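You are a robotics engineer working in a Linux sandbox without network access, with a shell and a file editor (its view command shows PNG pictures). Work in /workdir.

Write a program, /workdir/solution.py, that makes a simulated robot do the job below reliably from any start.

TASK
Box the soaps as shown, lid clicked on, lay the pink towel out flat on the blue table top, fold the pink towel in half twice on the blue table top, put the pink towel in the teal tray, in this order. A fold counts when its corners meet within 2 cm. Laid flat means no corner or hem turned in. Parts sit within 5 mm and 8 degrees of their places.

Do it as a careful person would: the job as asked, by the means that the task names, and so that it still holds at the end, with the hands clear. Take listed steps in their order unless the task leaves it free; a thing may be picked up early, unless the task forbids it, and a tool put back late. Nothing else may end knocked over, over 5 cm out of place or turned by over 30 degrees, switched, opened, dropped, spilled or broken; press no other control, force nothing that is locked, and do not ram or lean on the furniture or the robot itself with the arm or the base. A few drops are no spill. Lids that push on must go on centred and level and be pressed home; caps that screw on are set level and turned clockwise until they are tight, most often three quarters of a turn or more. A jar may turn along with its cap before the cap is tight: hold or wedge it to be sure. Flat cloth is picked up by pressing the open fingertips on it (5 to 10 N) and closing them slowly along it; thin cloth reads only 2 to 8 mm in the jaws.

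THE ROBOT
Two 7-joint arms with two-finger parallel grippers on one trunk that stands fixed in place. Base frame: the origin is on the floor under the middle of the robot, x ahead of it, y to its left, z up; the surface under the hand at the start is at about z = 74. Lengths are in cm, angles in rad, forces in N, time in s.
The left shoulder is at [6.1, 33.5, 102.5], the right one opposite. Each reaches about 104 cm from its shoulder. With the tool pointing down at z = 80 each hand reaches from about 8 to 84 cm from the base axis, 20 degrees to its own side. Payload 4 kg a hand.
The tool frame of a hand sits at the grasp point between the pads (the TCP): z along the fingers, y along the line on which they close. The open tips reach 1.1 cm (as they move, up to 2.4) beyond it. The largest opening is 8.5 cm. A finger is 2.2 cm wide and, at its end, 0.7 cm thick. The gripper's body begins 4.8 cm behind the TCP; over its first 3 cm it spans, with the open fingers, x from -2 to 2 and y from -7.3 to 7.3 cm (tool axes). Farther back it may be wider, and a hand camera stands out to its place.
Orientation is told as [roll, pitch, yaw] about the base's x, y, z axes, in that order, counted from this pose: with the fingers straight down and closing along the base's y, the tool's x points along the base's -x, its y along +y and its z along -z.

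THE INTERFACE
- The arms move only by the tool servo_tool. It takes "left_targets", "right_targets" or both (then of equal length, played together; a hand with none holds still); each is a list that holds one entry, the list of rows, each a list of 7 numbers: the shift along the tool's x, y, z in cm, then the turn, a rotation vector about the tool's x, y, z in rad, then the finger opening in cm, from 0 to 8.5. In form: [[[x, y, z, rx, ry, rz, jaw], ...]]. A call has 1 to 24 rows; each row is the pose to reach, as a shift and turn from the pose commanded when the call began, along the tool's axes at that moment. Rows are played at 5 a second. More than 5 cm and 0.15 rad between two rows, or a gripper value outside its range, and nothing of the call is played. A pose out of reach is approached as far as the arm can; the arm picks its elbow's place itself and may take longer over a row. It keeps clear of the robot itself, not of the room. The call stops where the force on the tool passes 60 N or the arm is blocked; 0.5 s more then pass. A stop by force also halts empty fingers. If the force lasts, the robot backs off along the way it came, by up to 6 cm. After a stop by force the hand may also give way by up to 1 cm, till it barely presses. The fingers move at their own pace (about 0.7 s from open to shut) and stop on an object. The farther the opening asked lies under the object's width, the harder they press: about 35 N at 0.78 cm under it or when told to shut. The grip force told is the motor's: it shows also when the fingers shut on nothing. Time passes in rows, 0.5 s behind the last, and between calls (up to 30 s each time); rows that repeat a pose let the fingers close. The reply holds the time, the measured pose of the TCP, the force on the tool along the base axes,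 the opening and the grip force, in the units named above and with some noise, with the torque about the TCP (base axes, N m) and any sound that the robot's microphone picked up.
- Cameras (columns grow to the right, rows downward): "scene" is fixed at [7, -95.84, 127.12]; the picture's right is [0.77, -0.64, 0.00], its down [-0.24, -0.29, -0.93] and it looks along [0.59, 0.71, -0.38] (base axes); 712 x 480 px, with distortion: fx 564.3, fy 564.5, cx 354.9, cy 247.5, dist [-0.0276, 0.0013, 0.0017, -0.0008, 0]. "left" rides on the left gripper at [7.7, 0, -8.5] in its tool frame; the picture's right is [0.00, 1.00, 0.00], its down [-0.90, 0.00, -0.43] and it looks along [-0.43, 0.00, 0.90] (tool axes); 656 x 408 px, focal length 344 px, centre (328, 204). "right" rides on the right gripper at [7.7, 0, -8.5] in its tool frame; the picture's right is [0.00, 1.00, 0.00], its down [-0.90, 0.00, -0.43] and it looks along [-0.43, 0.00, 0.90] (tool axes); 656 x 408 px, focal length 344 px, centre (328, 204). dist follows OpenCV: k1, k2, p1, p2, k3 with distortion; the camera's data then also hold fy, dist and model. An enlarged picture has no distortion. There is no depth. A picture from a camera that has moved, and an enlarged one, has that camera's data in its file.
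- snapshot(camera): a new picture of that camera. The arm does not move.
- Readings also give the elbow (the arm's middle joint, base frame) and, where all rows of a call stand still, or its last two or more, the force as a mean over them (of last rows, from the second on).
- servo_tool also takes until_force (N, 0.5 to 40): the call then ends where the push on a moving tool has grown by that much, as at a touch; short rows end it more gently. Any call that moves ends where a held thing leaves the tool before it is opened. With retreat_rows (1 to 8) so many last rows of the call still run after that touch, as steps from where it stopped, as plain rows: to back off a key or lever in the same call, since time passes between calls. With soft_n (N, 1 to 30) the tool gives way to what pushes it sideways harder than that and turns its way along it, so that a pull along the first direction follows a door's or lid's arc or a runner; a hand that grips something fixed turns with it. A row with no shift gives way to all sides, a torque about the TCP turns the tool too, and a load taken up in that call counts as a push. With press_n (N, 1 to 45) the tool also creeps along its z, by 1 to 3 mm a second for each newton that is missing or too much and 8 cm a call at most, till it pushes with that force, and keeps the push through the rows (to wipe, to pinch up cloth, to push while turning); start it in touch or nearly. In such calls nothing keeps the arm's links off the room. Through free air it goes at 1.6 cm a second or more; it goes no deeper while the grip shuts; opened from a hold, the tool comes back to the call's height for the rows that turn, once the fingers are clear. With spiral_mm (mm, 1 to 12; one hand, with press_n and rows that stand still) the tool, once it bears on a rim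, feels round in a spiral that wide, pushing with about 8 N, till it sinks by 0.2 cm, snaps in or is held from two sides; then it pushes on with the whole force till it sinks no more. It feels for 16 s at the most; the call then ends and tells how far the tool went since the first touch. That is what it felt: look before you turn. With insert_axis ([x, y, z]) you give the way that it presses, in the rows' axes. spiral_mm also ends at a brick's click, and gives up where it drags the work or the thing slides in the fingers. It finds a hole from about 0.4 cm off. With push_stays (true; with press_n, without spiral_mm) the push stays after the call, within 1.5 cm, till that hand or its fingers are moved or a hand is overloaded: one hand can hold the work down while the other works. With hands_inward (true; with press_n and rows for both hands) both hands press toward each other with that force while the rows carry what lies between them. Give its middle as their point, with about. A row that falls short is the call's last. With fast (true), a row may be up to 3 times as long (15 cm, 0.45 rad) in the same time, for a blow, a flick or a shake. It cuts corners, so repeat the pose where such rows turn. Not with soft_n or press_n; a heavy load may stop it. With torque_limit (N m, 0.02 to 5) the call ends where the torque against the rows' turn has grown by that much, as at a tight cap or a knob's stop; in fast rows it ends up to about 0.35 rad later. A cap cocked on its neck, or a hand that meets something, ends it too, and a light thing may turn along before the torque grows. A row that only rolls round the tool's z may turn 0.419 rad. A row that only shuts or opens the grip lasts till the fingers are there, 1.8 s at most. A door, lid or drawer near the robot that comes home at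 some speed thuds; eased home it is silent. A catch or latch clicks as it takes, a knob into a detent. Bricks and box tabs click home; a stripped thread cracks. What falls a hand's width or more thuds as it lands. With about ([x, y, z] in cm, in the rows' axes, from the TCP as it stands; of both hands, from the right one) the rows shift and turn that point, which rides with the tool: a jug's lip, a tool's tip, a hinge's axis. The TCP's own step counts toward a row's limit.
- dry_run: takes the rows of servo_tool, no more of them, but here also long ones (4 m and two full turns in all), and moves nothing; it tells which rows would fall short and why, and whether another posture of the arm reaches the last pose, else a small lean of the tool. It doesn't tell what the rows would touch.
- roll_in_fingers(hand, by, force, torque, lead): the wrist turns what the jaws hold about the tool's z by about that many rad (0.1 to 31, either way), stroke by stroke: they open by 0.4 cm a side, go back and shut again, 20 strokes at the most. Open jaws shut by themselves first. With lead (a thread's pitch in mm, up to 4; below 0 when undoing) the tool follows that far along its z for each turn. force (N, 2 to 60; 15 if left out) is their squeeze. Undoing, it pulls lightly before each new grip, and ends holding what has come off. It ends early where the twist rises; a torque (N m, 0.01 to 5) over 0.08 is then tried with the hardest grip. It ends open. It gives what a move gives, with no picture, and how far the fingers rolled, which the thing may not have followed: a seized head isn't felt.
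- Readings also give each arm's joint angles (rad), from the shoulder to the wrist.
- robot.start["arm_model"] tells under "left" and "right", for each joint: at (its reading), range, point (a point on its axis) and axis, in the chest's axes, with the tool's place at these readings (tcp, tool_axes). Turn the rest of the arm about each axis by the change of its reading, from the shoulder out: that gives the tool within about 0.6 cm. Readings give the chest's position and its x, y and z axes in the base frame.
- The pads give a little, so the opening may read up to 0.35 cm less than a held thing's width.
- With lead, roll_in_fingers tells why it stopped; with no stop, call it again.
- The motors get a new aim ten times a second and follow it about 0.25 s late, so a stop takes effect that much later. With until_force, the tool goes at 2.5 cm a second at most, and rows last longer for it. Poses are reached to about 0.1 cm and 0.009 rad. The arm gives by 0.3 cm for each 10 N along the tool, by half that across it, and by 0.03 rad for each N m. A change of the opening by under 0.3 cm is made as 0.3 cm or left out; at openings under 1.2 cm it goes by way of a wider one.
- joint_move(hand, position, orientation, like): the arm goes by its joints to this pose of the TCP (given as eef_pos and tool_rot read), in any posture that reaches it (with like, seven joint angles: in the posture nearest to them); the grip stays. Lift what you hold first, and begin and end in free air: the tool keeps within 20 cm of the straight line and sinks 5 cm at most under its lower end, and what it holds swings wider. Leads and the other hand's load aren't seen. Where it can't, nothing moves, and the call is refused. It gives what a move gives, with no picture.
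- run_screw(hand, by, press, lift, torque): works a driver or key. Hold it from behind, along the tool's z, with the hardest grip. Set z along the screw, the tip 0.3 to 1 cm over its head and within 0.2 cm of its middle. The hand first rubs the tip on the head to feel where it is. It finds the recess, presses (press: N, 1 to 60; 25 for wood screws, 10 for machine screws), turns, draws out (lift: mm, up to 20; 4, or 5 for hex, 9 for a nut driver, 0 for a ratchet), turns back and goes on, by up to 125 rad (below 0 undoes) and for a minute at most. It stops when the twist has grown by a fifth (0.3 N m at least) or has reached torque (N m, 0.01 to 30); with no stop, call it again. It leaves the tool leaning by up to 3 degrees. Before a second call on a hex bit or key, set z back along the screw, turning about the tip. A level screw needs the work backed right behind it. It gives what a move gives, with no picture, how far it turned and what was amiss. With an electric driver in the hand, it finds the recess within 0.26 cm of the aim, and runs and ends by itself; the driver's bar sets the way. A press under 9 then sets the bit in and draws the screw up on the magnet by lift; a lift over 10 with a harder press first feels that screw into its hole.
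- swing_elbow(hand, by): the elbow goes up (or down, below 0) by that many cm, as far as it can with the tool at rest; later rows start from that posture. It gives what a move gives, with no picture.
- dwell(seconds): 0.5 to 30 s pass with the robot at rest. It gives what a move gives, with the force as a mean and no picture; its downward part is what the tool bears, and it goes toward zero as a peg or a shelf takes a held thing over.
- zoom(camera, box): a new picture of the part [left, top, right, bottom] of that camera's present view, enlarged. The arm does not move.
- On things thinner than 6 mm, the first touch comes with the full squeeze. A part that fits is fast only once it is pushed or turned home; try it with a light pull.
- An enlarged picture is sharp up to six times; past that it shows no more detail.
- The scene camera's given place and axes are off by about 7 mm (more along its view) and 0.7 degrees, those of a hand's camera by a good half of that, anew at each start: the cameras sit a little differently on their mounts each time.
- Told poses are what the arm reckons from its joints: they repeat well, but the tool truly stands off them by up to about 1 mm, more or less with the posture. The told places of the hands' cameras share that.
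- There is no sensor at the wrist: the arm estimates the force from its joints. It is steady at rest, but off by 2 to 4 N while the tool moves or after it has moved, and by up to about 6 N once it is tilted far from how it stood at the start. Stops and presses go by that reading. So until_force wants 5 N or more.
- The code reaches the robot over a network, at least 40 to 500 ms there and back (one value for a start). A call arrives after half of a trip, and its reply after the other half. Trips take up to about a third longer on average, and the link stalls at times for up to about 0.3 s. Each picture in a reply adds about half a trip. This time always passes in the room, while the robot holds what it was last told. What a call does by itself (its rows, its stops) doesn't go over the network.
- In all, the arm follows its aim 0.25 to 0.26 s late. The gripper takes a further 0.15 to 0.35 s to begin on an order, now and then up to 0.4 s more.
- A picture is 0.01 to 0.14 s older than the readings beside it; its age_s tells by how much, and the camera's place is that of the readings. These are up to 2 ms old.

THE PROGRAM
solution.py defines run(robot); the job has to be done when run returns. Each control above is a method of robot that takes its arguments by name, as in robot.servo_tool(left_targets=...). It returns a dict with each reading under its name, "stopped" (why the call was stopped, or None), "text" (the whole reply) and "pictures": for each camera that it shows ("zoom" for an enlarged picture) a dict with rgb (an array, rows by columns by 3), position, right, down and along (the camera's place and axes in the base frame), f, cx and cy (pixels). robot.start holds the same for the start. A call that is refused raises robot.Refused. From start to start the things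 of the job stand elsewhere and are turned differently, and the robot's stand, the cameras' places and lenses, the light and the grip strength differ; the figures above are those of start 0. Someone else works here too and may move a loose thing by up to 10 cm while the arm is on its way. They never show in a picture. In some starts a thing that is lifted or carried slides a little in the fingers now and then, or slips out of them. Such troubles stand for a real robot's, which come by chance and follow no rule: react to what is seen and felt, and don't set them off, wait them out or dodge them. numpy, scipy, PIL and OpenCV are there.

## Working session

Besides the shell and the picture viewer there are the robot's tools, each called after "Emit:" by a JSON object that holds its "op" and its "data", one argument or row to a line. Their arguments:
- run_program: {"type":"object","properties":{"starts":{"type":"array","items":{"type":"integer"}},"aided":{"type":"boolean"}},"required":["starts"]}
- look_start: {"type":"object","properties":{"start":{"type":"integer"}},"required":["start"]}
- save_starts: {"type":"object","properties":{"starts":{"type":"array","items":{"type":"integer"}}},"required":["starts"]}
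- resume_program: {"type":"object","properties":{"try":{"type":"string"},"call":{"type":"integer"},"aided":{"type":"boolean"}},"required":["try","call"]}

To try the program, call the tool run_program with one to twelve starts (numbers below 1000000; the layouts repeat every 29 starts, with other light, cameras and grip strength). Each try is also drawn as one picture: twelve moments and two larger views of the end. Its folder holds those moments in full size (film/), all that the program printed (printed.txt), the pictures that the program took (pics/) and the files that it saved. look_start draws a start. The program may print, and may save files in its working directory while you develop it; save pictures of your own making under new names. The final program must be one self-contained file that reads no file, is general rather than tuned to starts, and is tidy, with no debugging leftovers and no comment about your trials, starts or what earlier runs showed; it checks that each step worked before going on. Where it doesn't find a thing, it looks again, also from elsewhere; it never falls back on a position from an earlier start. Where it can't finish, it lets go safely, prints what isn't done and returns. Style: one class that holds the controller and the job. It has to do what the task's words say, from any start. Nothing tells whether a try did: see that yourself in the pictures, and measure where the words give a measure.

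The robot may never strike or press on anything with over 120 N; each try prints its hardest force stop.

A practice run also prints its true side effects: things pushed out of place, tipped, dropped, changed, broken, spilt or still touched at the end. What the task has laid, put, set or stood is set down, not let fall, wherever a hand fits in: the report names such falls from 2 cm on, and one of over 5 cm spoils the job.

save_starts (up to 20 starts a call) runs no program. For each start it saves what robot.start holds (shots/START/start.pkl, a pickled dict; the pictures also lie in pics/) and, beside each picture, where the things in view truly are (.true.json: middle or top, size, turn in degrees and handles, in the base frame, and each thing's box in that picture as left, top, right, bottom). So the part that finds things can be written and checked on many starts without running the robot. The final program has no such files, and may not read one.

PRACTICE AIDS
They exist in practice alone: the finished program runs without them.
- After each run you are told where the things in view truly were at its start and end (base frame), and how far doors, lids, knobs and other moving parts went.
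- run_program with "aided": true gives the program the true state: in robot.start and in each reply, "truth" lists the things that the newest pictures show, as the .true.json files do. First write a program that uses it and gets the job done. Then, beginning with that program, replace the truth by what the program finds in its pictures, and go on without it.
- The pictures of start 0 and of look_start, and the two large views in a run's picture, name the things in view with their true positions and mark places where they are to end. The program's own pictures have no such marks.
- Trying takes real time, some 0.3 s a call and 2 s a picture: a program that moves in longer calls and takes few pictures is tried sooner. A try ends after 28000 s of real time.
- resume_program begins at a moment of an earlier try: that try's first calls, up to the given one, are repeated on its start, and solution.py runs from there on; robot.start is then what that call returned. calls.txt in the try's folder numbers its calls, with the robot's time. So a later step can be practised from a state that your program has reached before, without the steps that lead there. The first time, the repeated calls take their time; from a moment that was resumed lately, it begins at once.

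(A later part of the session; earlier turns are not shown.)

```bash
cd /workdir && cat src/f_soap.py src/g_towel_eye.py
```

```text
    # ------------------------------------------------------------------ handling parts

    def grasp_yaw(self, part, point, jaw):
        """Of the two ways round to hold a part there, the one that is clear and easy for the wrist."""
        easy = self.easy_yaw("left", point)
        first = nearest(yaw_of(part.frame) + GRIPS.get(part.kind, GRIPS["lid"]).yaw, easy, PI)
        yaws = [yaw for yaw in (first, first - PI, first + PI) if abs(yaw - easy) < 2.5]
        return max(yaws, key=lambda yaw: min(1.0, self.hand_room(point, yaw, UPRIGHT, jaw, besides=[part], cloth=False)))

    def grasp(self, part):
        """The pose in which to take the part, and how much room the hand has there."""
        grip = GRIPS.get(part.kind, GRIPS["lid"])
        middle = carry(part.frame, [0, 0, grip.tips])
        point = middle + [0, 0, tip_length(grip.tight + 0.8)]
        yaw = self.grasp_yaw(part, point, grip.wide)
        for jaw in (grip.wide, grip.wide - 0.6, grip.wide - 1.2):
            room = self.hand_room(point, yaw, UPRIGHT, jaw, besides=[part, self.dish if self.is_in_dish(part) else None])
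            if room > 0.5:
                break
        return Record(point=point, yaw=yaw, jaw=jaw,
                      possible=room > 0.1 and self.reaches("left", [*point[:2], HOVER]))

    def is_in_dish(self, part):
        return (abs(carry(np.linalg.inv(self.dish.frame), part.frame[:3, 3])[:2]) < (8, 4)).all()

    def refit(self, view, thing):
        """Puts the thing where this view shows it, at or near its last place; tells whether it is there."""
        before = thing.frame
        slacks = [ON_TABLE] if thing.kind in ("dish", "tray", "box") else [ON_TABLE, ASKEW]
        for searching in (False, True):
            others = [other for other in self.loose if other is not thing and other.kind == thing.kind]
            starts = [found.frame for found in self.spot([view], thing.kind, 2, before[:3, 3])] if searching else [before]
            for start in sorted(starts, key=lambda start: np.linalg.norm((start - before)[:2, 3])):
                if searching and any(np.linalg.norm((start - other.frame)[:2, 3]) < 2 for other in others):
                    continue
                thing.frame = start
                for slack in slacks:
                    self.fit([view], [thing], slack, (16, 8, 4, 2))
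                    if thing.match > 0.62 and thing.visible > 0.35:
                        return True
        thing.frame = before
        return False

    def hover(self, part):
        """Looks at the part from close above till it is where the hand is; tells whether it was found."""
        if carry(np.linalg.inv(self.leaflet), part.frame[:3, 3])[0] > -14:
            self.check_leaflet()
        for _ in range(4):
            grasp = self.grasp(part)
            point = [*grasp.point[:2], HOVER]
            self.get_ready("left", HOVER)
            if self.reaches("left", point) and self.hand_room(point, grasp.yaw, UPRIGHT, OPEN, cloth=False) > 0.3:
                self.travel("left", point, grasp.yaw, jaw=OPEN)
                self.view = self.look("left")
            else:
                self.view = self.overlook("left", point, 107, 0.55)
            if not self.refit(self.view, part):
                self.view = self.overlook("left", point)
                if not self.refit(self.view, part):
                    return False
            elif np.linalg.norm(part.frame[:2, 3] - point[:2]) < 1.5:
                return True
        return False

    def fetch_near(self, part):
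        """Finds the part and, where the hand cannot get round it, first slides it to where it can."""
        for _ in range(3):
            if not self.hover(part):
                return False
            if self.grasp(part).possible:
                return True
            self.slide(part)
        return False

    def footprint(self, part, place):
        size = KINDS[part.kind].size
        x, y = np.meshgrid(np.linspace(-0.5, 0.5, 9) * size[0], np.linspace(-0.5, 0.5, 3) * size[1])
        return carry(place, np.stack([x.ravel(), y.ravel(), np.full(x.size, 0.5)], axis=1))

    def free_at(self, part, place):
        """The room round a part that lay there, the table's edges counted."""
        points = self.footprint(part, place)
        return min(self.room(points, [part]).min(), points[:, 0].min() - self.table.near,
                   self.table.left - points[:, 1].max())

    def slide(self, part):
        """Draws a part to the nearest free place within reach, with the shut fingertips on its top."""
        start, goals = part.frame, []
        cramped = min(self.free_at(part, start), 1.0) - 0.3
        for angle in np.arange(0, 2 * PI, PI / 12):
            for distance in np.arange(1.5, 30, 1.5):
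                place = shifted(start, heading(angle) * distance)
                free, part.frame = self.free_at(part, place), place
                if free < cramped:
                    break
                if free > 1.0 and self.reaches("left", place[:3, 3] + [1.2, 0, 10]) and self.grasp(part).possible:
                    goals.append((distance + 12 * max(0, 2.5 - free), *heading(angle) * distance, 0))
                    if free > 2.5:
                        break
        part.frame = start
        if not goals:
            raise RuntimeError(f"the {part.kind} cannot be got at")
        shift = np.array(min(goals)[1:])
        top = carry(start, [2.0, 0, 0.5] if part.kind == "grid" else [0, 0, KINDS[part.kind].size[2]])
        lean = self.lean_to_reach("left", top + [0, 0, 7])
        # Leaning fingers touch with their near edge, and a part that is drawn by its front half tips over.
        top += [*0.9 * unit(lean), 0] - 0.5 * unit(shift)
        point = top - tip_length(0) * tool_axes(0, lean)[:, 2]
        easy = self.easy_yaw("left", point)
        yaw = max(easy + np.array([0, 0.5, -0.5, 1, -1, 1.57, -1.57, 2.1, -2.1]), key=lambda yaw: min(
            [2.0] + [self.hand_room(point + share * shift, yaw, lean, 0, besides=[part], cloth=False)
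                     for share in (0, 0.5, 1)]))
        above = point + [0, 0, 4]
        self.travel("left", above + [0, 0, 3], yaw, self.lean_to_reach("left", above + [0, 0, 3]), 0)
        self.go("left", dict(at=point + [0, 0, 1.5], lean=lean))
        self.go("left", dict(at=point - [0, 0, 2.2 if part.kind == "dish" else 0.8]), pace=0.4, until_force=5)
        self.go("left", dict(by=shift), pace=0.8, press_n=self.bear_down(["left"], 6))
        self.go("left", dict(by=[0, 0, 5]))
        part.frame = shifted(start, shift)

    def pick(self, part):
        """Takes the part up and tells whether it is held."""
        if not self.fetch_near(part):
            return False
        grasp = self.grasp(part)
        self.go("left", dict(at=[*grasp.point[:2], max(grasp.point[2] + 3.5, TABLE + 7)], yaw=grasp.yaw, lean=UPRIGHT,
                             jaw=grasp.jaw), rows=3, rest=2)
        self.go("left", dict(at=grasp.point), pace=0.5, until_force=9)
        if self.position("left")[2] > grasp.point[2] + 0.5:
            self.rise("left", HOVER)
            return False
        self.go("left", dict(jaw=GRIPS[part.kind].tight), rows=4, rest=3)
        self.grip = np.linalg.inv(self.tool("left")) @ part.frame
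        self.grip[1, 3] = 0
        self.grip[:3, :3] = Rotation.align_vectors(
            [[0, 1, 0], [0, 0, 1]], [np.round(self.grip[1, :3]), self.grip[2, :3]], [np.inf, 1])[0].as_matrix()
        self.held = part
        self.grip_seen = self.see_held(self.grip)[0]
        if not self.holds_part():
            return False
        if np.linalg.norm((self.grip_seen - self.grip)[:3, 3]) > 0.45:
            self.grip = self.grip_seen
        part.frame = self.tool("left") @ self.grip
        return self.lift_held()

    def carry_height(self, part):
        return TABLE + (1.2 if part.kind == "box" else CARRY + 0.4 * (part.kind == "lid"))

    def shift_held(self, place, yaw=None, **options):
        """Moves the held part to this frame, or that frame turned half round; tells whether it got there.

        With a yaw for the hand it is a long way, which leads round what stands there.
        """
        wanted = self.pose("left")[3] if yaw is None else yaw
        tools = [place @ nudge([0, 0, 0, 0, 0, half]) @ np.linalg.inv(self.grip) for half in (0, PI)]
        tool = min(tools, key=lambda tool: abs(nearest(yaw_and_lean(tool[:3, :3])[0] - wanted, 0)))
        turned, lean = yaw_and_lean(tool[:3, :3])
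        if yaw is None:
            arrived = self.go("left", dict(at=tool[:3, 3], yaw=turned, lean=lean), **options)
        else:
            arrived = self.travel("left", tool[:3, 3], turned, lean, besides=[self.dish], pace=2.5)
        self.held.frame = self.tool("left") @ self.grip
        return arrived

    def lift_held(self, height=None):
        """Holds the part level where it is, at this height or the one for carrying."""
        part = self.held
        level = lying(part.frame[:2, 3], yaw_of(part.frame), height or self.carry_height(part))
        return abs(level - part.frame).max() < 0.15 or self.shift_held(level, pace=1.5)

    def placing_yaw(self, place):
        return self.grasp_yaw(Record(kind=self.held.kind, frame=place), place[:3, 3] + [0, 0, 3], self.jaw["left"])

    def bring_over(self, place, yaw):
        """Carries the held part to this frame, low, but over the towel if that lies on the way."""
        passed = np.linspace(self.held.frame[:3, 3], place[:3, 3], 12)[2:-2, None, :2]
        reach = np.hypot(*KINDS[self.held.kind].size[:2]) / 2
        if len(self.cloth) and np.linalg.norm(passed - self.cloth, axis=2).min() < reach - 3.5:
            return self.lift_held(TABLE + 7) and self.shift_held(raised(place, TABLE + 7), yaw) and self.shift_held(place)
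        return self.shift_held(place, yaw)

    def see_held(self, grip):
        """The held part's frame in the tool's, as a new view has it, and that view."""
        part, view = self.held, self.look("left")
        part.frame = self.tool("left") @ grip
        slack = [0.1, 0.7, 0.7, 0.15, 0.01, 0.01] if part.kind == "grid" else [0.7, 0.05, 0.7, 0.01, 0.15, 0.01]
        self.fit([view], [part], np.array(slack), (30, 15, 7, 3, 2))
        return np.linalg.inv(self.tool("left")) @ part.frame, view

    def holds_part(self):
        return self.held.match > 0.5 and abs(self.width("left") - GRIPS[self.held.kind].width) < 0.25

    def inspect_held(self):
        """Follows how the part has slid in the fingers. Gives a view without it, or None where it is gone."""
        part, (seen, view) = self.held, self.see_held(self.grip_seen)
        slip = np.linalg.inv(self.grip_seen) @ seen
        if not self.holds_part() or np.linalg.norm(slip[:3, 3]) > 2.5:
            return None
        if Rotation.from_matrix(slip[:3, :3]).magnitude() < 0.07:
            slip[:3, :3] = np.eye(3)
        if np.linalg.norm(slip[:3, 3]) < 0.17:
            slip[:3, 3] = 0
        self.grip, self.grip_seen = self.grip @ slip, self.grip_seen @ slip
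        for piece in KINDS[part.kind].pieces:
            self.hide(view, carry(part.frame, piece), 0.15)
        part.frame = self.tool("left") @ self.grip
        return view

    def let_go(self):
        """Opens the fingers where they are and draws them up."""
        part, self.held = self.held, None
        part.frame = self.tool("left") @ self.grip
        self.go("left", dict(jaw=GRIPS[part.kind].loose), rows=3, rest=2)
        self.go("left", dict(by=[0, 0, 2.5]), dict(at=[*self.position("left")[:2], max(HOVER, self.position("left")[2] + 3)]), pace=1.5)

    def lower_held(self, place):
        """Lowers the held part to this frame till it touches; gives how far above it that was."""
        self.lift_held()
        self.shift_held(raised(place, self.held.frame[2, 3]), pace=2, rows=2, rest=1)
        self.shift_held(place, pace=0.4, until_force=7)
        return self.held.frame[2, 3] - place[2, 3]

    def put_aside(self):
        """Sets the held part down on the nearest free spot."""
        part = self.held
        places = [lying(part.frame[:2, 3] + heading(angle) * distance, yaw_of(part.frame))
                  for distance in range(0, 30, 3) for angle in np.arange(0, 2 * PI, PI / 6)]
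        free = (place for place in places if self.free_at(part, place) > 3 and self.reaches("left", place[:3, 3] + [0, 0, 10]))
        place = next(free, places[0])
        self.lower_held(raised(place, TABLE - 0.3))
        self.let_go()

    # ------------------------------------------------------------------ the soap box

    def box_soaps(self):
        for name, seat in [("grid", GRID_SEAT)] + [("soap", seat) for seat in SOAP_SEATS] + [("lid", LID_SEAT)]:
            self.install(name, seat)
            self.seated.append((name, seat))

    def install(self, name, seat):
        for attempt in range(6):
            parts = [part for part in self.loose if part.kind == name]
            if not parts or not self.fetch_dish(first=not self.seated or attempt > 0):
                self.look_round()
                continue
            part = min(parts, key=lambda part: np.linalg.norm((part.frame - self.dish.frame)[:2, 3]))
            if self.pick(part) and self.insert(seat):
                self.let_go()
                if self.close_lid(part) if name == "lid" else self.sits(part, seat):
                    self.loose = [other for other in self.loose if other is not part]
                    return
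            else:
                if self.held is not None:
                    self.put_aside() if self.inspect_held() else self.let_go()
                self.look_round()
        raise RuntimeError(f"the {name} does not sit in its place")

    def fetch_dish(self, first):
        """Sees to it that the dish is known closely and stands where the hand can work over it."""
        return not first and self.grasp(self.dish).possible or self.keeping_ends(self.fetch_near, self.dish)

    def keeping_ends(self, find, *arguments):
        """Runs a search for the dish so that its ends keep their names."""
        before = yaw_of(self.dish.frame)
        found = find(*arguments)
        self.dish.frame = lying(self.dish.frame[:2, 3], nearest(yaw_of(self.dish.frame), before, PI))
        return found

    def insert(self, seat):
        """Carries the held part to the dish and lowers it into its seat; tells whether it went in."""
        for _ in range(4):
            before = self.dish.frame
            self.bring_over(*self.lookout(before @ nudge([*seat, 0, 0, 0])))
            view = self.inspect_held()
            if view is None or not self.keeping_ends(self.follow_dish, view) or not self.grasp(self.dish).possible:
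                return False
            change = np.linalg.inv(before) @ self.dish.frame
            if np.linalg.norm(change[:2, 3]) > 1 or abs(yaw_of(change)) > 0.12:
                continue
            if np.linalg.norm(change[:2, 3]) < 0.3 and abs(yaw_of(change)) < 0.025:
                self.dish.frame = before @ lying(change[:2, 3] / 2, yaw_of(change) / 2, 0)
            if self.seat_held(self.dish.frame @ nudge([*seat, 0, 0, 0])):
                return True
            self.lift_held()
        return False

    def lookout(self, seat):
        """Where to hold the part near this seat so that it does not hide the dish, and the hand's yaw."""
        part, place = self.held, raised(seat, self.carry_height(self.held))
        yaw = self.placing_yaw(place)
        if part.kind == "grid":
            return shifted(place, 6 * heading(yaw)), yaw
        sides = [place @ nudge([0, side, 0, 0, 0, 0]) for side in (9.5, -9.5)]
        return max(sides, key=lambda side: (self.reaches("left", side[:3, 3] + [0, 0, 4]), min(self.free_at(part, side), 3),
                                            -np.linalg.norm((side - part.frame)[:2, 3]))), yaw

    def seat_held(self, place):
        """Lowers the held part into this seat, feeling round where it meets the rim; tells whether it is in."""
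        if self.held.kind == "soap":
            # The fingertips stay over the rim, which is narrower than they stand.
            tips = carry(np.linalg.inv(self.grip), [0, 0, tip_length(self.width("left"))])[2]
            return self.lower_held(raised(place, max(place[2, 3] + 0.1, TABLE + 2.35 - tips))) < 0.45
        self.sounds = ""
        gap = self.lower_held(raised(place, place[2, 3] - 0.1))
        for feeling in ({}, dict(spiral_mm=5)):
            if 0.7 < gap < 2.5:
                self.go("left", {}, rows=5, press_n=8, **feeling)
                self.held.frame = self.tool("left") @ self.grip
                gap = (self.held.frame - place)[2, 3]
        if gap < 0.7 and self.held.kind == "lid":
            self.go("left", {}, rows=8, press_n=20)
        return gap < 0.7

    def follow_dish(self, view):
        """Finds the dish from the loaded hand, if need be by looking round low over the table."""
        if self.refit(view, self.dish):
            return True
        start, views = self.held.frame, [view]
        for step in ([7, 7], [7, -7], [-7, -7], [-7, 7]):
            place = shifted(start, step)
            if self.reaches("left", place[:3, 3] + [0, 0, 4]) and self.free_at(self.held, place) > 0:
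                self.shift_held(place, pace=2.5)
                views.append(self.inspect_held())
                if views[-1] is None:
                    return False
                for found in self.spot(views, "dish", 1, self.dish.frame[:3, 3]):
                    self.dish.frame = found.frame
                    return True
        return False

    def sits(self, part, seat):
        """Looks whether the part lies level in its seat."""
        self.go("left", dict(at=[*self.dish.frame[:2, 3], HOVER], jaw=OPEN, lean=UPRIGHT), rest=1)
        self.view = self.look("left")
        if not self.keeping_ends(self.refit, self.view, self.dish) and not self.keeping_ends(self.hover, self.dish):
            return False
        place = part.frame = self.dish.frame @ nudge([*seat, 0, 0, 0])
        if part.kind == "grid":
            ridge = np.array([[[0, y, 2.75] for y in np.linspace(-1.8, 1.8, 12)]])
            return max(self.vote([self.view], ["white"], carry(place, ridge + [x, 0, 0])).mean() for x in (-0.2, 0, 0.2)) > 0.4
        self.fit([self.view], [part], ON_TABLE / 10, (8, 4, 2))
        off = np.linalg.inv(place) @ part.frame
        return part.match > 0.6 and (abs(off[:2, 3]) < 0.5).all() and abs(yaw_of(off)) < 0.12

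    def close_lid(self, lid):
        """Presses the lid home with the fingertips till it has clicked."""
        for along, force in ((0, 28), (4.5, 28), (-4.5, 28), (0, 40)):
            if "snap" in self.sounds or "click" in self.sounds:
                self.dish = Record(kind="box", frame=self.dish.frame)
                return True
            top = carry(self.dish.frame, [along, 0, 4.0 + tip_length(0)])
            self.go("left", dict(at=top + [0, 0, 3], jaw=0), rows=4, rest=2)
            self.go("left", dict(at=top), pace=0.4, until_force=6)
            self.go("left", {}, rows=8, press_n=force)
            self.go("left", dict(by=[0, 0, 3]))
        return False

    def park_box(self):
        """Takes the shut box by its lid to the side of the towel's place; the dish must come along."""
        box, edge = self.dish, self.lane + TOWEL[0] / 2
        place = lying((self.table.near + 17, min(self.table.left - 6, edge + 13)), 0)
        for _ in range(4):
            if not self.hover(box):
                self.dish = box = next(iter(self.spot(self.views_round(), "box", 1)), box)
            elif self.footprint(box, box.frame)[:, 1].min() > min(edge + 8, place[1, 3] - 4.5):
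                return
            elif self.pick(box):
                self.bring_over(raised(place, self.carry_height(box)), self.placing_yaw(place))
                if self.inspect_held():
                    self.lower_held(raised(place, TABLE - 0.3))
            if self.held is not None:
                self.let_go()
        raise RuntimeError("the box is in the towel's way")

    # ------------------------------------------------------------------ seeing the towel

    def see_towel(self, height=TABLE + 0.5, overhang=0.0):
        """The towel's outline at this height, from as many views as it takes to see all of it."""
        cells = self.cells((self.table.near - overhang, -60), (self.table.near + 52, self.table.left), height)
        search = [(self.table.near + 18, y) for y in (0, 25, -18)]
        views, target = [], self.cloth.mean(axis=0) if len(self.cloth) else search[0]
        for _ in range(5):
            views.append(self.overlook("left", (target[0] + 1, max(target[1], -15)), 115))
            towel = self.trace_towel(views, cells)
            if towel is not None and towel.unseen is None:
                break
            target = search[len(views) % 3] if towel is None else towel.unseen
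        if towel is None:
            raise RuntimeError("the towel is not to be seen")
        self.cloth = towel.area
        cells[..., 2] = TABLE + 3.5
        towel.tray, towel.box = (
            cells[::2, ::2][ndimage.binary_opening(self.vote(views, [colour], cells) > 0.5, iterations=4)[::2, ::2], :2]
            for colour in ("teal", "yellow"))
        towel.tray = towel.tray[np.linalg.norm(towel.tray - self.tray.frame[:2, 3], axis=1) < 28]
        self.clutter = np.concatenate([towel.tray, towel.box])
        return towel

    def trace_towel(self, views, cells):
        """The outline (anticlockwise, CELL apart), how sharply it turns, and where stripes end on it."""
        pink = ndimage.binary_opening(self.vote(views, ["pink"], cells) > 0)
        mask = cv2.morphologyEx(pink.astype(np.uint8), cv2.MORPH_CLOSE, np.ones((9, 9))) > 0
        mask = ndimage.binary_fill_holes(largest(mask & (self.vote(views, ["blue", "teal"], cells) <= 0)))
        if mask.sum() * CELL ** 2 < 60:
            return None
        cut = ndimage.binary_dilation(mask, iterations=2) & (self.vote(views, [], cells) == 0)
        border = max(cv2.findContours(mask.astype(np.uint8), cv2.RETR_EXTERNAL, cv2.CHAIN_APPROX_NONE)[0], key=len)
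        border = ndimage.gaussian_filter1d(cells[border[::-1, 0, 1], border[::-1, 0, 0], :2], 1.0, axis=0, mode="wrap")
        border = border if cv2.contourArea(border.astype(np.float32), True) > 0 else border[::-1]
        run = np.r_[0, np.cumsum(np.linalg.norm(np.diff(border, axis=0), axis=1))]
        outline = np.stack([np.interp(np.arange(0, run[-1], CELL), run, part) for part in border.T], axis=1)
        before, after = outline - np.roll(outline, 9, axis=0), np.roll(outline, -9, axis=0) - outline
        bend = nearest(bearing(after.T) - bearing(before.T), 0)
        inward = heading(bearing(before.T) + (bend + PI) / 2).T
        outline -= inward * CELL / 2
        probes = np.pad(outline[:, None] + inward[:, None] * np.array([[0.7], [1.1], [1.5]]), ((0, 0), (0, 0), (0, 1)),
                        constant_values=cells[0, 0, 2])
        redness = np.max([np.where(self.sample(view.hidden, pixels, 1.0) < 0.5,
                                   self.sample(np.log(view.rgb[..., 0] / view.rgb[..., 1]), pixels), -1)
                          for view in views for pixels in [self.project(view, probes)]], axis=0).mean(axis=1)
        pale, count = ndimage.label(ndimage.uniform_filter1d(redness, 3) < 0.6 * np.median(redness))
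        return Record(outline=outline, bend=bend, inward=inward, area=cells[::4, ::4][mask[::4, ::4], :2],
                      stripes=[int(np.flatnonzero(pale == k + 1).mean()) for k in range(count)],
                      unseen=cells[cut, :2].mean(axis=0) if cut.sum() > 4 else None, views=views)

    @staticmethod
    def likeliest_hem(towel, suspects):
        """The two outline points, anticlockwise, that are likeliest the corners of one hem, rather of a long one.

        They are sharp, a hem's length apart with the stripe half way, and not near points that have let down before.
        """
        bend, count = towel.bend, len(towel.outline)
        peaks = np.flatnonzero((bend == ndimage.maximum_filter1d(bend, 21, mode="wrap")) & (bend > 0.3))

        def worth(ends):
            length, *marks = (np.array([ends[1], *towel.stripes]) - ends[0]) % count * CELL
            halves = np.array([99.0] + [part for mark in marks if mark < length for part in (mark, length - mark)])
            size = max(np.exp(-((halves - 0.49 * hem) / 2) ** 2).max() - ((length - 0.96 * hem) / 7) ** 2 - dislike
                       for hem, dislike in zip(TOWEL, (0, 0.9)))
            passed = bend[peaks][((peaks - ends[0]) % count * CELL < length) & (peaks != ends[0])]
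            doubts = sum(np.linalg.norm(towel.outline[end] - point) < 5.5 for end in ends for point in suspects)
            return 1.5 * np.minimum(bend[list(ends)], 1.45).sum() + size - np.maximum(passed - 0.6, 0).sum() - 0.5 * doubts

        return max(itertools.permutations(peaks, 2), key=worth)

    @staticmethod
    def quadrangle(towel):
        """The outline as four sides between its corners: near left, near right, far right, far left.

        Each corner lies where the last stretches of its two hems meet; gaps tell how much cloth is missing there.
        """
        outline, count = towel.outline, len(towel.outline)
        box = cv2.boxPoints(cv2.minAreaRect(outline.astype(np.float32))).astype(float)
        box = box[np.argsort((bearing((box - box.mean(axis=0)).T) - PI / 2) % (2 * PI))]
        tips = [int(np.argmax(outline @ (unit(box[k] - box[k - 1]) + unit(box[k] - box[k - 3])))) for k in range(4)]
        corners, stray = [], 0.0
        for tip, following in zip(tips, tips[1:] + tips[:1]):
            hems = [outline[(tip + way * np.arange(4, 22)) % count] for way in (-1, 1)]
            normals = np.array([np.linalg.svd(hem - hem.mean(axis=0))[2][1] for hem in hems])
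            offsets = [normal @ hem.mean(axis=0) for normal, hem in zip(normals, hems)]
            corner = np.linalg.lstsq(normals, offsets, rcond=None)[0]
            corners.append(corner if np.linalg.norm(corner - outline[tip]) < 1.5 else outline[tip])
            side = np.roll(outline, -tip, axis=0)[:(following - tip) % count + 1] - outline[tip]
            stray = max(stray, abs(side @ leftward(unit(side[-1]))).max())
        corners = np.array(corners)
        return Record(corners=corners, gaps=np.linalg.norm(corners - outline[tips], axis=1), stray=stray,
                      bends=towel.bend[tips], sides=np.linalg.norm(np.roll(corners, -1, axis=0) - corners, axis=1))
```

```bash
cd /workdir && cat src/h_towel.py src/i_fold.py src/j_tray.py
```

```text
    # ------------------------------------------------------------------ handling cloth

    @staticmethod
    def hem_bite(point, inward, yaw, depth=2.3, jaw=4.5, lean=0.1):
        """A bite on a hem: the inner finger stays at this depth while the outer one scoops the hem up against it.

        A bite has the hand's yaw, lean and opening, and where the TCP is with the fingers open and with them shut.
        """
        anchor = point + depth * inward
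        open_, shut = (anchor - inward * (tip_length(gap) * math.sin(lean) + gap / 2 * math.cos(lean)) for gap in (jaw, 0.5))
        return Record(open=open_, shut=shut, jaw=jaw, lean=inward * lean, yaw=nearest(bearing(inward) + PI / 2, yaw, PI))

    def bite_room(self, bite):
        return self.hand_room([*bite.open, TABLE + tip_length(bite.jaw)], bite.yaw, bite.lean, bite.jaw,
                              besides=[self.tray, self.dish], cloth=False)

    def pinch(self, bites, force, height):
        """Presses the open fingertips on the cloth and shuts them; gives the hands that have caught nothing."""
        for hand in bites:
            self.get_ready(hand)
        for hand, bite in bites.items():
            self.travel(hand, self.drawn_in(hand, [*bite.open, 86], bite.lean), bite.yaw, bite.lean, bite.jaw)
        self.move({hand: [dict(at=[*bite.open, height])] for hand, bite in bites.items()}, pace=1.5, until_force=12)
        force = self.bear_down(bites, force)
        for rows in (int(min(bite.jaw for bite in bites.values()) / 0.37), 5, 5):
            if self.move({hand: [dict(at=[*bite.shut, self.position(hand)[2] + 0.1], jaw=0)] for hand, bite in bites.items()},
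                         rows=rows, rest=2, press_n=force):
                break
        self.move({hand: [dict(by=[0, 0, 1.5])] for hand in bites}, rows=2, rest=1)
        empty = [hand for hand in bites if not self.hold_cloth([hand])]
        if empty:
            self.release(bites)
        return empty

    def hold_cloth(self, hands):
        return all(self.width(hand) > 0.12 for hand in hands)

    def lead(self, ways, **options):
        """Moves hands that hold cloth through their waypoints; tells whether they still hold it."""
        for _ in range(3):
            if self.move(ways, **options) or not self.hold_cloth(ways):
                break
            ways = {hand: way[-1:] for hand, way in ways.items()}
        return self.hold_cloth(ways)

    def release(self, hands, jaw=4.0):
        self.move({hand: [dict(jaw=jaw)] for hand in hands}, rows=4, rest=2)
        self.move({hand: [dict(by=[0, 0, 2]), dict(by=[0, 0, 7])] for hand in hands}, pace=2)

    def stroke(self, strokes, force, top):
        """Slides cloth under the shut fingertips. Each hand is given a point on it and a shift."""
        for hand in strokes:
            self.get_ready(hand)
        for hand, (point, _) in strokes.items():
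            self.travel(hand, [*point, 86], -SIDE[hand] * PI / 2, self.lean_to_reach(hand, [*point, 86]), 0)
        self.move({hand: [dict(at=[*point, top + 3])] for hand, (point, _) in strokes.items()}, pace=2)
        force = self.bear_down(strokes, force)
        self.move({hand: [dict(by=[*shift, 0])] for hand, (_, shift) in strokes.items()}, pace=0.4, rest=1, press_n=force)
        self.move({hand: [dict(by=[0, 0, 1.5]), dict(by=[0, 0, 6])] for hand in strokes}, pace=2)

    # ------------------------------------------------------------------ laying the towel out

    def find_tray(self):
        views = [self.overlook("right", self.tray.frame[:2, 3])]
        for y in (-45, -25):
            if self.refit(views[-1], self.tray):
                return
            views.append(self.overlook("right", (self.table.near + 22, y), 112))
        for tray in self.spot(views, "tray", 1):
            self.tray = tray
            return
        raise RuntimeError("the tray is not to be seen")

    def make_room(self, towel):
        """Keeps the towel's lane clear of the tray, and takes the box out of it; tells whether it was out."""
        tray, box = (spots[spots[:, 0] < self.far_line() + 4, 1] for spots in (towel.tray, towel.box))
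        self.lane = np.clip(tray.max(initial=-99) + 4 + TOWEL[0] / 2, self.lane, 17)
        if box.min(initial=99) > self.lane + TOWEL[0] / 2 + 5:
            return True
        self.clutter = towel.tray
        self.park_box()
        return False

    def far_line(self):
        """Where the far hem is to lie: the near one on the table, the hands clear of the leaflet and within reach."""
        foot = carry(self.leaflet, np.linspace(*LEAFLET_HULL[:2], 15))
        front = foot[abs(foot[:, 1] - self.lane) < TOWEL[0] / 2 + 4, 0].min(initial=200)
        x, y, _ = self.shoulder["right"]
        reach = x + math.sqrt(REACH ** 2 - (self.lane - TOWEL[0] / 2 - y) ** 2) - 4
        return self.table.near + np.clip(min(front - 2.8, reach) - self.table.near, 30.3, 33.5)

    def spread_towel(self):
        """Lays the towel out by two corners and smooths it, over and over till it is flat; gives its corners."""
        tugs, suspects = 0, []
        for _ in range(16):
            self.stand_by("right")
            if not tugs:
                self.check_leaflet()
            towel = self.see_towel()
            shape = self.quadrangle(towel)
            if tugs and self.is_spread(shape, 1.0):
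                return shape.corners
            if not self.make_room(towel):
                continue
            if tugs < 2 and self.is_spread(shape, 3.2):
                self.smooth_out(shape.corners)
                tugs += 1
            else:
                tugs, suspects = 0, self.take_and_lay(towel, suspects)
        raise RuntimeError("the towel does not lie flat")

    @staticmethod
    def is_spread(shape, slack):
        """Whether the outline has the towel's size and four whole corners."""
        return (abs(shape.sides - np.tile(TOWEL, 2) - 0.3).max() < slack and shape.gaps.max() < 0.6 + slack / 5
                and shape.stray < 1 + slack / 2)

    def take_and_lay(self, towel, suspects):
        """One try at laying the towel out; gives the points that are not to be trusted as corners next time."""
        ends = self.likeliest_hem(towel, suspects)
        first, last = towel.outline[list(ends)]
        # With the corners one behind the other, the hand on their side takes the far one.
        hands = HANDS if (first - last) @ [0.3 * np.sign(first[1] + last[1]), 1] > 0 else HANDS[::-1]
        bites = {}
        for hand, end, way in zip(hands, ends, (1, -1)):
            misses = sum(np.linalg.norm(towel.outline[end] - point) < 3 for point in suspects)
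            choices = [self.corner_bite(hand, towel, end, way, pointed) for pointed in (True, False)]
            bites[hand] = choices[(misses + (towel.bend[end] < 1.7)) % 2]
        cramped = [bite for bite in bites.values() if self.bite_room(bite) < 0.7]
        if cramped:
            self.draw_clear(towel, cramped[0].open)
            return []
        empty = self.pinch(bites, 7.5, TABLE + 5.5)
        if empty:
            return suspects + [point for hand, point in zip(hands, (first, last)) if hand in empty]
        self.lay_out(bites)
        left, right = (self.position(hand)[:2] for hand in HANDS)
        return [] if np.linalg.norm(left - right) < TOWEL[1] else 2 * [left, right]

    def corner_bite(self, hand, towel, end, way, pointed):
        """A bite across a pointed corner, or on the hem that runs this way round from a square one.

        Its heading is the hand's yaw once the hem is stretched from left to right, and its ease the turn
        with which the corner lies down square.
        """
        point, facing = towel.outline[end], -SIDE[hand] * PI / 2
        if pointed:
            line = towel.inward[end]
            bite = Record(open=point + 1.6 * line, shut=point + 1.6 * line, jaw=5.5, lean=UPRIGHT, ease=PI / 4)
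        else:
            line = unit(towel.outline[(end + 16 * way) % len(towel.outline)] - towel.outline[(end + 4 * way) % len(towel.outline)])
            bite = self.hem_bite(point + 1.8 * line, way * leftward(line), 0)
            bite.ease = 0.0
        swing, easy = nearest(bearing(line) - facing, 0), self.easy_yaw(hand, point)
        bite.heading = min((facing, facing + PI), key=lambda yaw: max(abs(nearest(yaw, easy) + swing - easy), 2.2))
        bite.yaw = bite.heading + swing
        if not self.reaches(hand, [*point, 86], bite.lean):
            bite.lean = self.lean_to_reach(hand, [*point, 86])
            bite.open, bite.shut = bite.open - 2.2 * bite.lean, bite.shut - 2.2 * bite.lean
        return bite

    def draw_clear(self, towel, corner):
        """Slides the heap toward the middle of its lane, away from what this corner lies against."""
        middle = towel.area.mean(axis=0)
        way = unit(np.array([self.table.near + 17, self.lane]) - corner)
        self.stroke({"left": ((2 * middle + corner) / 3, 7 * way)}, 6, TABLE + 4)

    def lay_out(self, bites):
        """Hangs the stretched towel over the table's edge and draws it up onto the top."""
        def both(*stations):
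            return {hand: [dict(at=[self.table.near + x, self.lane + SIDE[hand] * half, z], lean=(lean, 0),
                                yaw=bite.heading - SIDE[hand] * bite.ease * eased) for x, z, lean, eased in stations]
                    for hand, bite in bites.items()}

        half = np.clip(np.linalg.norm(self.position("left") - self.position("right")), 26, 30) / 2
        self.lead({hand: [dict(by=[0, 0, 12], lean=self.lean_to_reach(hand, self.position(hand) + [0, 0, 12]))] for hand in HANDS})
        self.lead(both((16, 111, 0.2, 0)))
        slack = None
        while half < 23.5 and self.hold_cloth(HANDS):
            half += 0.7
            self.lead(both((16, 111, 0.2, 0)), rest=2)
            pull = (self.reading["right_force"][1] - self.reading["left_force"][1]) / 2
            slack = pull if slack is None else min(slack, pull)
            if pull > min(slack + 2.5, 5):
                break
        half -= 0.3
        reach = self.far_line() - self.table.near - 3.5
        if self.hold_cloth(HANDS) and self.lead(both((-2, 110, 0, 0)), pace=2.5):
            self.lead(both((-2, 92, 0, 0), (5, 86, 0, 0), (15, 80, 0, 0), (24, 78, 0, 0.4), (reach, 77.2, 0, 1)), pace=2.5)
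        if all(self.position(hand)[2] < 80 for hand in HANDS):
            self.move({hand: [dict(jaw=6)] for hand in HANDS}, rows=12, press_n=self.bear_down(HANDS, 5))
            self.release(HANDS, 6)
        else:
            self.trail(max(HANDS, key=lambda hand: (self.hold_cloth([hand]), not self.is_wound_up(hand))))
        self.cloth = np.array([[self.far_line() - TOWEL[1] / 2, self.lane]])

    def trail(self, hand):
        """Lays the towel down on the table from this hand alone."""
        other = HANDS[hand == "left"]
        self.go(other, dict(jaw=OPEN), rows=3, rest=2)
        self.stand_by(other)
        near, side = self.table.near, SIDE[hand]
        self.lead({hand: [dict(at=[near + 10, self.lane - 4 * side, 116], lean=(0.2, 0))]}, pace=2.5)
        self.lead({hand: [dict(at=[near + 14, self.lane, 96]), dict(at=[near + 26, self.lane + 14 * side, 78.5], lean=UPRIGHT)]}, pace=2.5)
        self.release([hand])

    def smooth_out(self, corners):
        """Draws the far corners outward under the shut fingertips, which pulls ridges flat."""
        strokes = {}
        for hand, k in zip(HANDS, (3, 2)):
            outward = unit(unit(corners[k] - corners[k - 1]) + unit(corners[k] - corners[k - 3]))
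            strokes[hand] = corners[k] - 1.8 * outward, [np.clip(self.far_line() - corners[k, 0], 0.8, 6), 1.8 * SIDE[hand]]
        self.stroke(strokes, 4, TABLE + 0.6)

    # ------------------------------------------------------------------ folding

    def carry_over(self, bites, goals, rise, landing, power=1.0):
        """Carries the pinched hem over in an arc."""
        shares = (1 - np.cos(np.linspace(0, PI, 9)[1:])) / 2
        self.lead({hand: [dict(at=[*bite.shut + (goals[hand] - bite.shut) * share, landing + rise * abs(math.sin(PI * share)) ** power],
                               lean=bite.lean * (1 - share) + 0.14 * unit(goals[hand] - bite.shut) * share) for share in shares]
                   for hand, bite in bites.items()}, pace=2)

    def lay_hem(self, outwards, jaw):
        """One finger of each hand pins the cloth down while the other, as it opens, brushes the hem out flat."""
        force = self.bear_down(outwards, 4)
        self.move({hand: [dict(by=[*outward * (jaw - 0.5) / 2, 0], jaw=jaw)] for hand, outward in outwards.items()},
                  rows=int(2.2 * jaw), rest=2, press_n=force)
        self.move({hand: [dict(by=[0, 0, 2]), dict(by=[0, 0, 7])] for hand in outwards}, pace=2)

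    def lean_along_hem(self, hand, bite, along):
        """Leans the hand out along the hem, which leaves the bite as it is, till it reaches there."""
        step = 0.04 * along * np.sign(along @ (bite.open - self.shoulder[hand][:2]))
        for _ in range(7):
            if not self.reaches(hand, [*bite.open, TABLE + 3], bite.lean):
                bite.lean, bite.open, bite.shut = bite.lean + step, bite.open - 2.2 * step, bite.shut - 2.2 * step

    def fold_forward(self, corners):
        """Lays the far hem on the near one, a little to the right; tells whether the hands had it."""
        along = unit(corners[1] - corners[0])
        bites, goals, inwards = {}, {}, {}
        for hand, far, near in zip(HANDS, corners[[3, 2]], corners[:2]):
            inward = inwards[hand] = unit(near - far)
            bites[hand] = self.hem_bite(far + 1.6 * SIDE[hand] * unit(corners[2] - corners[3]), inward, -SIDE[hand] * PI / 2)
            self.lean_along_hem(hand, bites[hand], along)
            goals[hand] = near + (SIDE[hand] + 1.3) * along - (2.1 + 0.35 * SIDE[hand]) * inward
        if self.pinch(bites, 8, TABLE + 4.5):
            return False
        self.carry_over(bites, goals, 9, TABLE + 3.7)
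        self.lay_hem(inwards, 5)
        return True

    def fold_sideways(self, corners):
        """Lays the left end on the right one; tells whether the hand had it."""
        start, end = np.array([0.58, 0.42]) @ corners[[[0, 3], [1, 2]]]
        inward = unit(end - start)
        bites = {"left": self.hem_bite(start, inward, PI, 4.5, 6.0, 0.05)}
        if self.pinch(bites, 8, TABLE + 4.6):
            return False
        self.carry_over(bites, {"left": end - 8.0 * inward}, 12, TABLE + 4.9, 0.5)
        self.lay_hem({"left": inward}, OPEN)
        return True

    def top_bite(self, hand, point, line):
        """A bite along this line with both fingers on the cloth, which catches the top layer alone."""
        return Record(open=point, shut=point, jaw=4.0, lean=np.zeros(2),
                      yaw=nearest(bearing(line) + PI / 2, self.easy_yaw(hand, point), PI))

    def shift_top(self, hand, point, line, shift, top):
        """Picks the top layer up at this point and sets it down that much further on."""
        if not self.pinch({hand: self.top_bite(hand, point, line)}, 6, top + 3.2):
            self.lead({hand: [dict(by=[*shift, 0]), dict(by=[0, 0, -1.0])]}, pace=0.5, rest=1)
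            self.go(hand, dict(jaw=4.0), rows=8)
            self.release([hand])

    def unfold(self):
        """Turns the top layers back, so that the towel can be laid out anew."""
        self.stand_by("right")
        shape = self.quadrangle(self.see_towel(TABLE + 1.2))
        if shape.sides.max() < 0.8 * TOWEL[0]:
            start, end = np.array([0.3, 0.7]) @ shape.corners[[[1, 2], [0, 3]]]
            self.turn_back({"left": (start, unit(end - start))}, TOWEL[0], TABLE + 2.4)
            shape = self.quadrangle(self.see_towel(TABLE + 1.2))
        if shape.sides.min() < 0.8 * TOWEL[1]:
            along = unit(shape.corners[1] - shape.corners[0])
            self.turn_back({hand: (corner + 3 * SIDE[hand] * along, leftward(along))
                            for hand, corner in zip(HANDS, shape.corners)}, TOWEL[1], TABLE + 1.2)

    def turn_back(self, hems, span, top):
        """Each hand takes the top layer behind a point of its hem and lays it open, this far across."""
        for depth in (3.5, 5.0):
            bites = {hand: self.top_bite(hand, point + depth * inward, inward) for hand, (point, inward) in hems.items()}
            if not self.pinch(bites, 6, top + 3.2):
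                goals = {hand: point + (span - depth) * inward for hand, (point, inward) in hems.items()}
                self.carry_over(bites, goals, 0.32 * span, top + 2.5)
                self.move({hand: [dict(jaw=3.5), dict(by=[0, 0, 0.5]), dict(by=[*4 * inward, 0])] for hand, (_, inward) in hems.items()}, rows=3)
                self.release(bites)
                break
        self.stand_by("right")

    def corner_view(self, hand, corner, side):
        """An enlarged view of a near corner, from outside it on this side."""
        self.get_ready(hand)
        self.travel(hand, [corner[0] - 7, corner[1] + 2 * side, 99], -side * PI / 2, jaw=OPEN, rest=2)
        x, y = self.project(self.look(hand), [corner[0] + 3, corner[1] - 3 * side, TABLE + 1.5])
        box = [int(value) for value in (x - 130, max(y - 80, 0), x + 130, max(y - 80, 0) + 160)]
        return self.develop(hand, self.call("zoom", camera=hand, box=box)["pictures"]["zoom"])

    # ------------------------------------------------------------------ into the tray

    def swivel(self, middle, facing, goal):
        """Under the open fingertips, turns the end that faces this way toward the robot and slides the towel to the goal."""
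        yaw = nearest(facing + PI / 2, self.easy_yaw("left", middle) + nearest(facing - PI, 0) / 2, PI)
        twist = nearest(PI - facing, 0)
        self.get_ready("left")
        self.travel("left", [*middle, 86], yaw, jaw=OPEN)
        self.go("left", dict(at=[*middle, TABLE + 4.4]), pace=2)
        force = self.bear_down(["left"], 5)
        height = self.position("left")[2]
        spot = [max(middle[0], self.table.near + 13) if abs(twist) > 0.5 else middle[0], goal[1], height]
        self.go("left", dict(at=spot), dict(yaw=yaw + twist / 2), dict(yaw=yaw + twist), dict(at=[*goal, height]),
                pace=0.6, rows=2 + int(6 * abs(twist)), rest=1, press_n=force)
        self.go("left", dict(by=[0, 0, 1.5]), dict(by=[0, 0, 7]), pace=2)

    def bring_to_edge(self, corners):
        """Brings the folded towel's open end over the table's edge; gives its corners there."""
        length = np.linalg.norm((corners[1] + corners[2] - corners[0] - corners[3]) / 2)
        goal = np.array([self.table.near - OVERHANG + length / 2, -3.0])
        middle, facing = corners.mean(axis=0), bearing(corners[1] + corners[2] - corners[0] - corners[3])
        for _ in range(4):
            self.swivel(middle, facing, goal)
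            corners = self.quadrangle(self.see_towel(TABLE + 1.6, 9)).corners
            facing = bearing(corners[0] + corners[1] - corners[2] - corners[3])
            middle = corners[2:].mean(axis=0) + heading(facing) * length / 2
            if abs(middle[0] - goal[0]) < 0.7 and abs(middle[1] - goal[1]) < 3 and abs(nearest(facing - PI, 0)) < 0.12:
                return corners, length
        raise RuntimeError("the folded towel does not slide to the table's edge")

    @staticmethod
    def scoop_pose(finger, yaw, jaw, lean):
        """The waypoint at which a hand that leans this way has its upper fingertip at this point."""
        axis = tool_axes(0, heading(yaw) * lean)[:, 2]
        across = np.array([*heading(yaw) * math.cos(lean), math.sin(lean)])
        return dict(at=np.asarray(finger) - across * max(jaw, 1.6) / 2 - axis * tip_length(jaw), yaw=yaw - PI / 2,
                    lean=heading(yaw) * lean, jaw=jaw)

    def take_folded(self, corners):
        """Takes all layers of the overhanging end between the fingers and lifts them; tells whether they hang."""
        def pose(x, z, jaw, lean=0.9):
            return self.scoop_pose([self.table.near + x, corners[0, 1] - GRIP_INSET, TABLE + z], 0, jaw, lean)

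        def beside_edge(jaw, z=3.0):
            return pose(max(jaw, 1.6) * math.cos(0.9) - 0.5, z, jaw)

        self.stand_by("left")
        self.stand_by("right")
        self.go("right", pose(8, 22, OPEN, 0.3), pose(2, 10, OPEN))
        self.go("right", pose(1, 3.2, OPEN), pace=2, until_force=15)
        self.go("right", beside_edge(OPEN), pace=0.6, until_force=10)
        # The lower finger rises along the table's edge, so that it lifts the drooping layers and does not tuck them.
        self.go("right", beside_edge(3.0), rows=14, rest=1)
        for _ in range(3):
            if self.go("right", beside_edge(1.6, 1.8), beside_edge(0, 1.8), rows=4, rest=2):
                break
        return self.lead({"right": [pose(1, 5, 0), pose(5, 11, 0, 0.7), pose(12, 16, 0, 0.5)]}, pace=1.5)

    def lay_in_tray(self, corners, length):
        """Lowers the hanging towel into the tray, far end first, and draws the fingers out from it."""
        def pose(x, z, jaw=0.0, lean=0.6):
            yaw = nearest(yaw_of(self.tray.frame) + PI / 2, 0, PI)
            finger = carry(lying(self.tray.frame[:2, 3], yaw, 0), [x, aside, z])
            return self.scoop_pose(finger, yaw, jaw, min(lean, max((finger[0] - 33) / WRIST, 0.2)))

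        aside = np.linalg.norm(corners[3] - corners[2]) / 2 - GRIP_INSET - 0.8
        end = OVERHANG + 1.7 - length / 2
        for _ in range(3):
            before = self.tray.frame
            self.lead({"right": [pose(4, TABLE + 19, lean=0.25)]}, pace=2)
            view = self.look("right")
            view.hidden |= ndimage.binary_dilation(ndimage.binary_opening(view.masks["pink"]), iterations=6)
            if self.refit(view, self.tray) and np.linalg.norm((self.tray.frame - before)[:2, 3]) < 2:
                break
        self.lead({"right": [pose(7, TABLE + 17), pose(7, TRAY_FLOOR + 13)]}, pace=1.5)
        self.lead({"right": [pose(4, TRAY_FLOOR + 10), pose(end + 2, TRAY_FLOOR + 5), pose(end, TRAY_FLOOR + 2.4)]}, pace=1.0)
        self.go("right", pose(end, TRAY_FLOOR + 1.8), pace=0.3, until_force=8)
        self.go("right", *[pose(end, TRAY_FLOOR + 1.8, jaw, math.asin(1.4 / (jaw + 0.7))) for jaw in np.arange(2, 6.1, 0.5)], rows=2, rest=2)
        self.go("right", dict(by=[0, 0, 2]), dict(by=[0, 0, 9]), pace=1.5)
```

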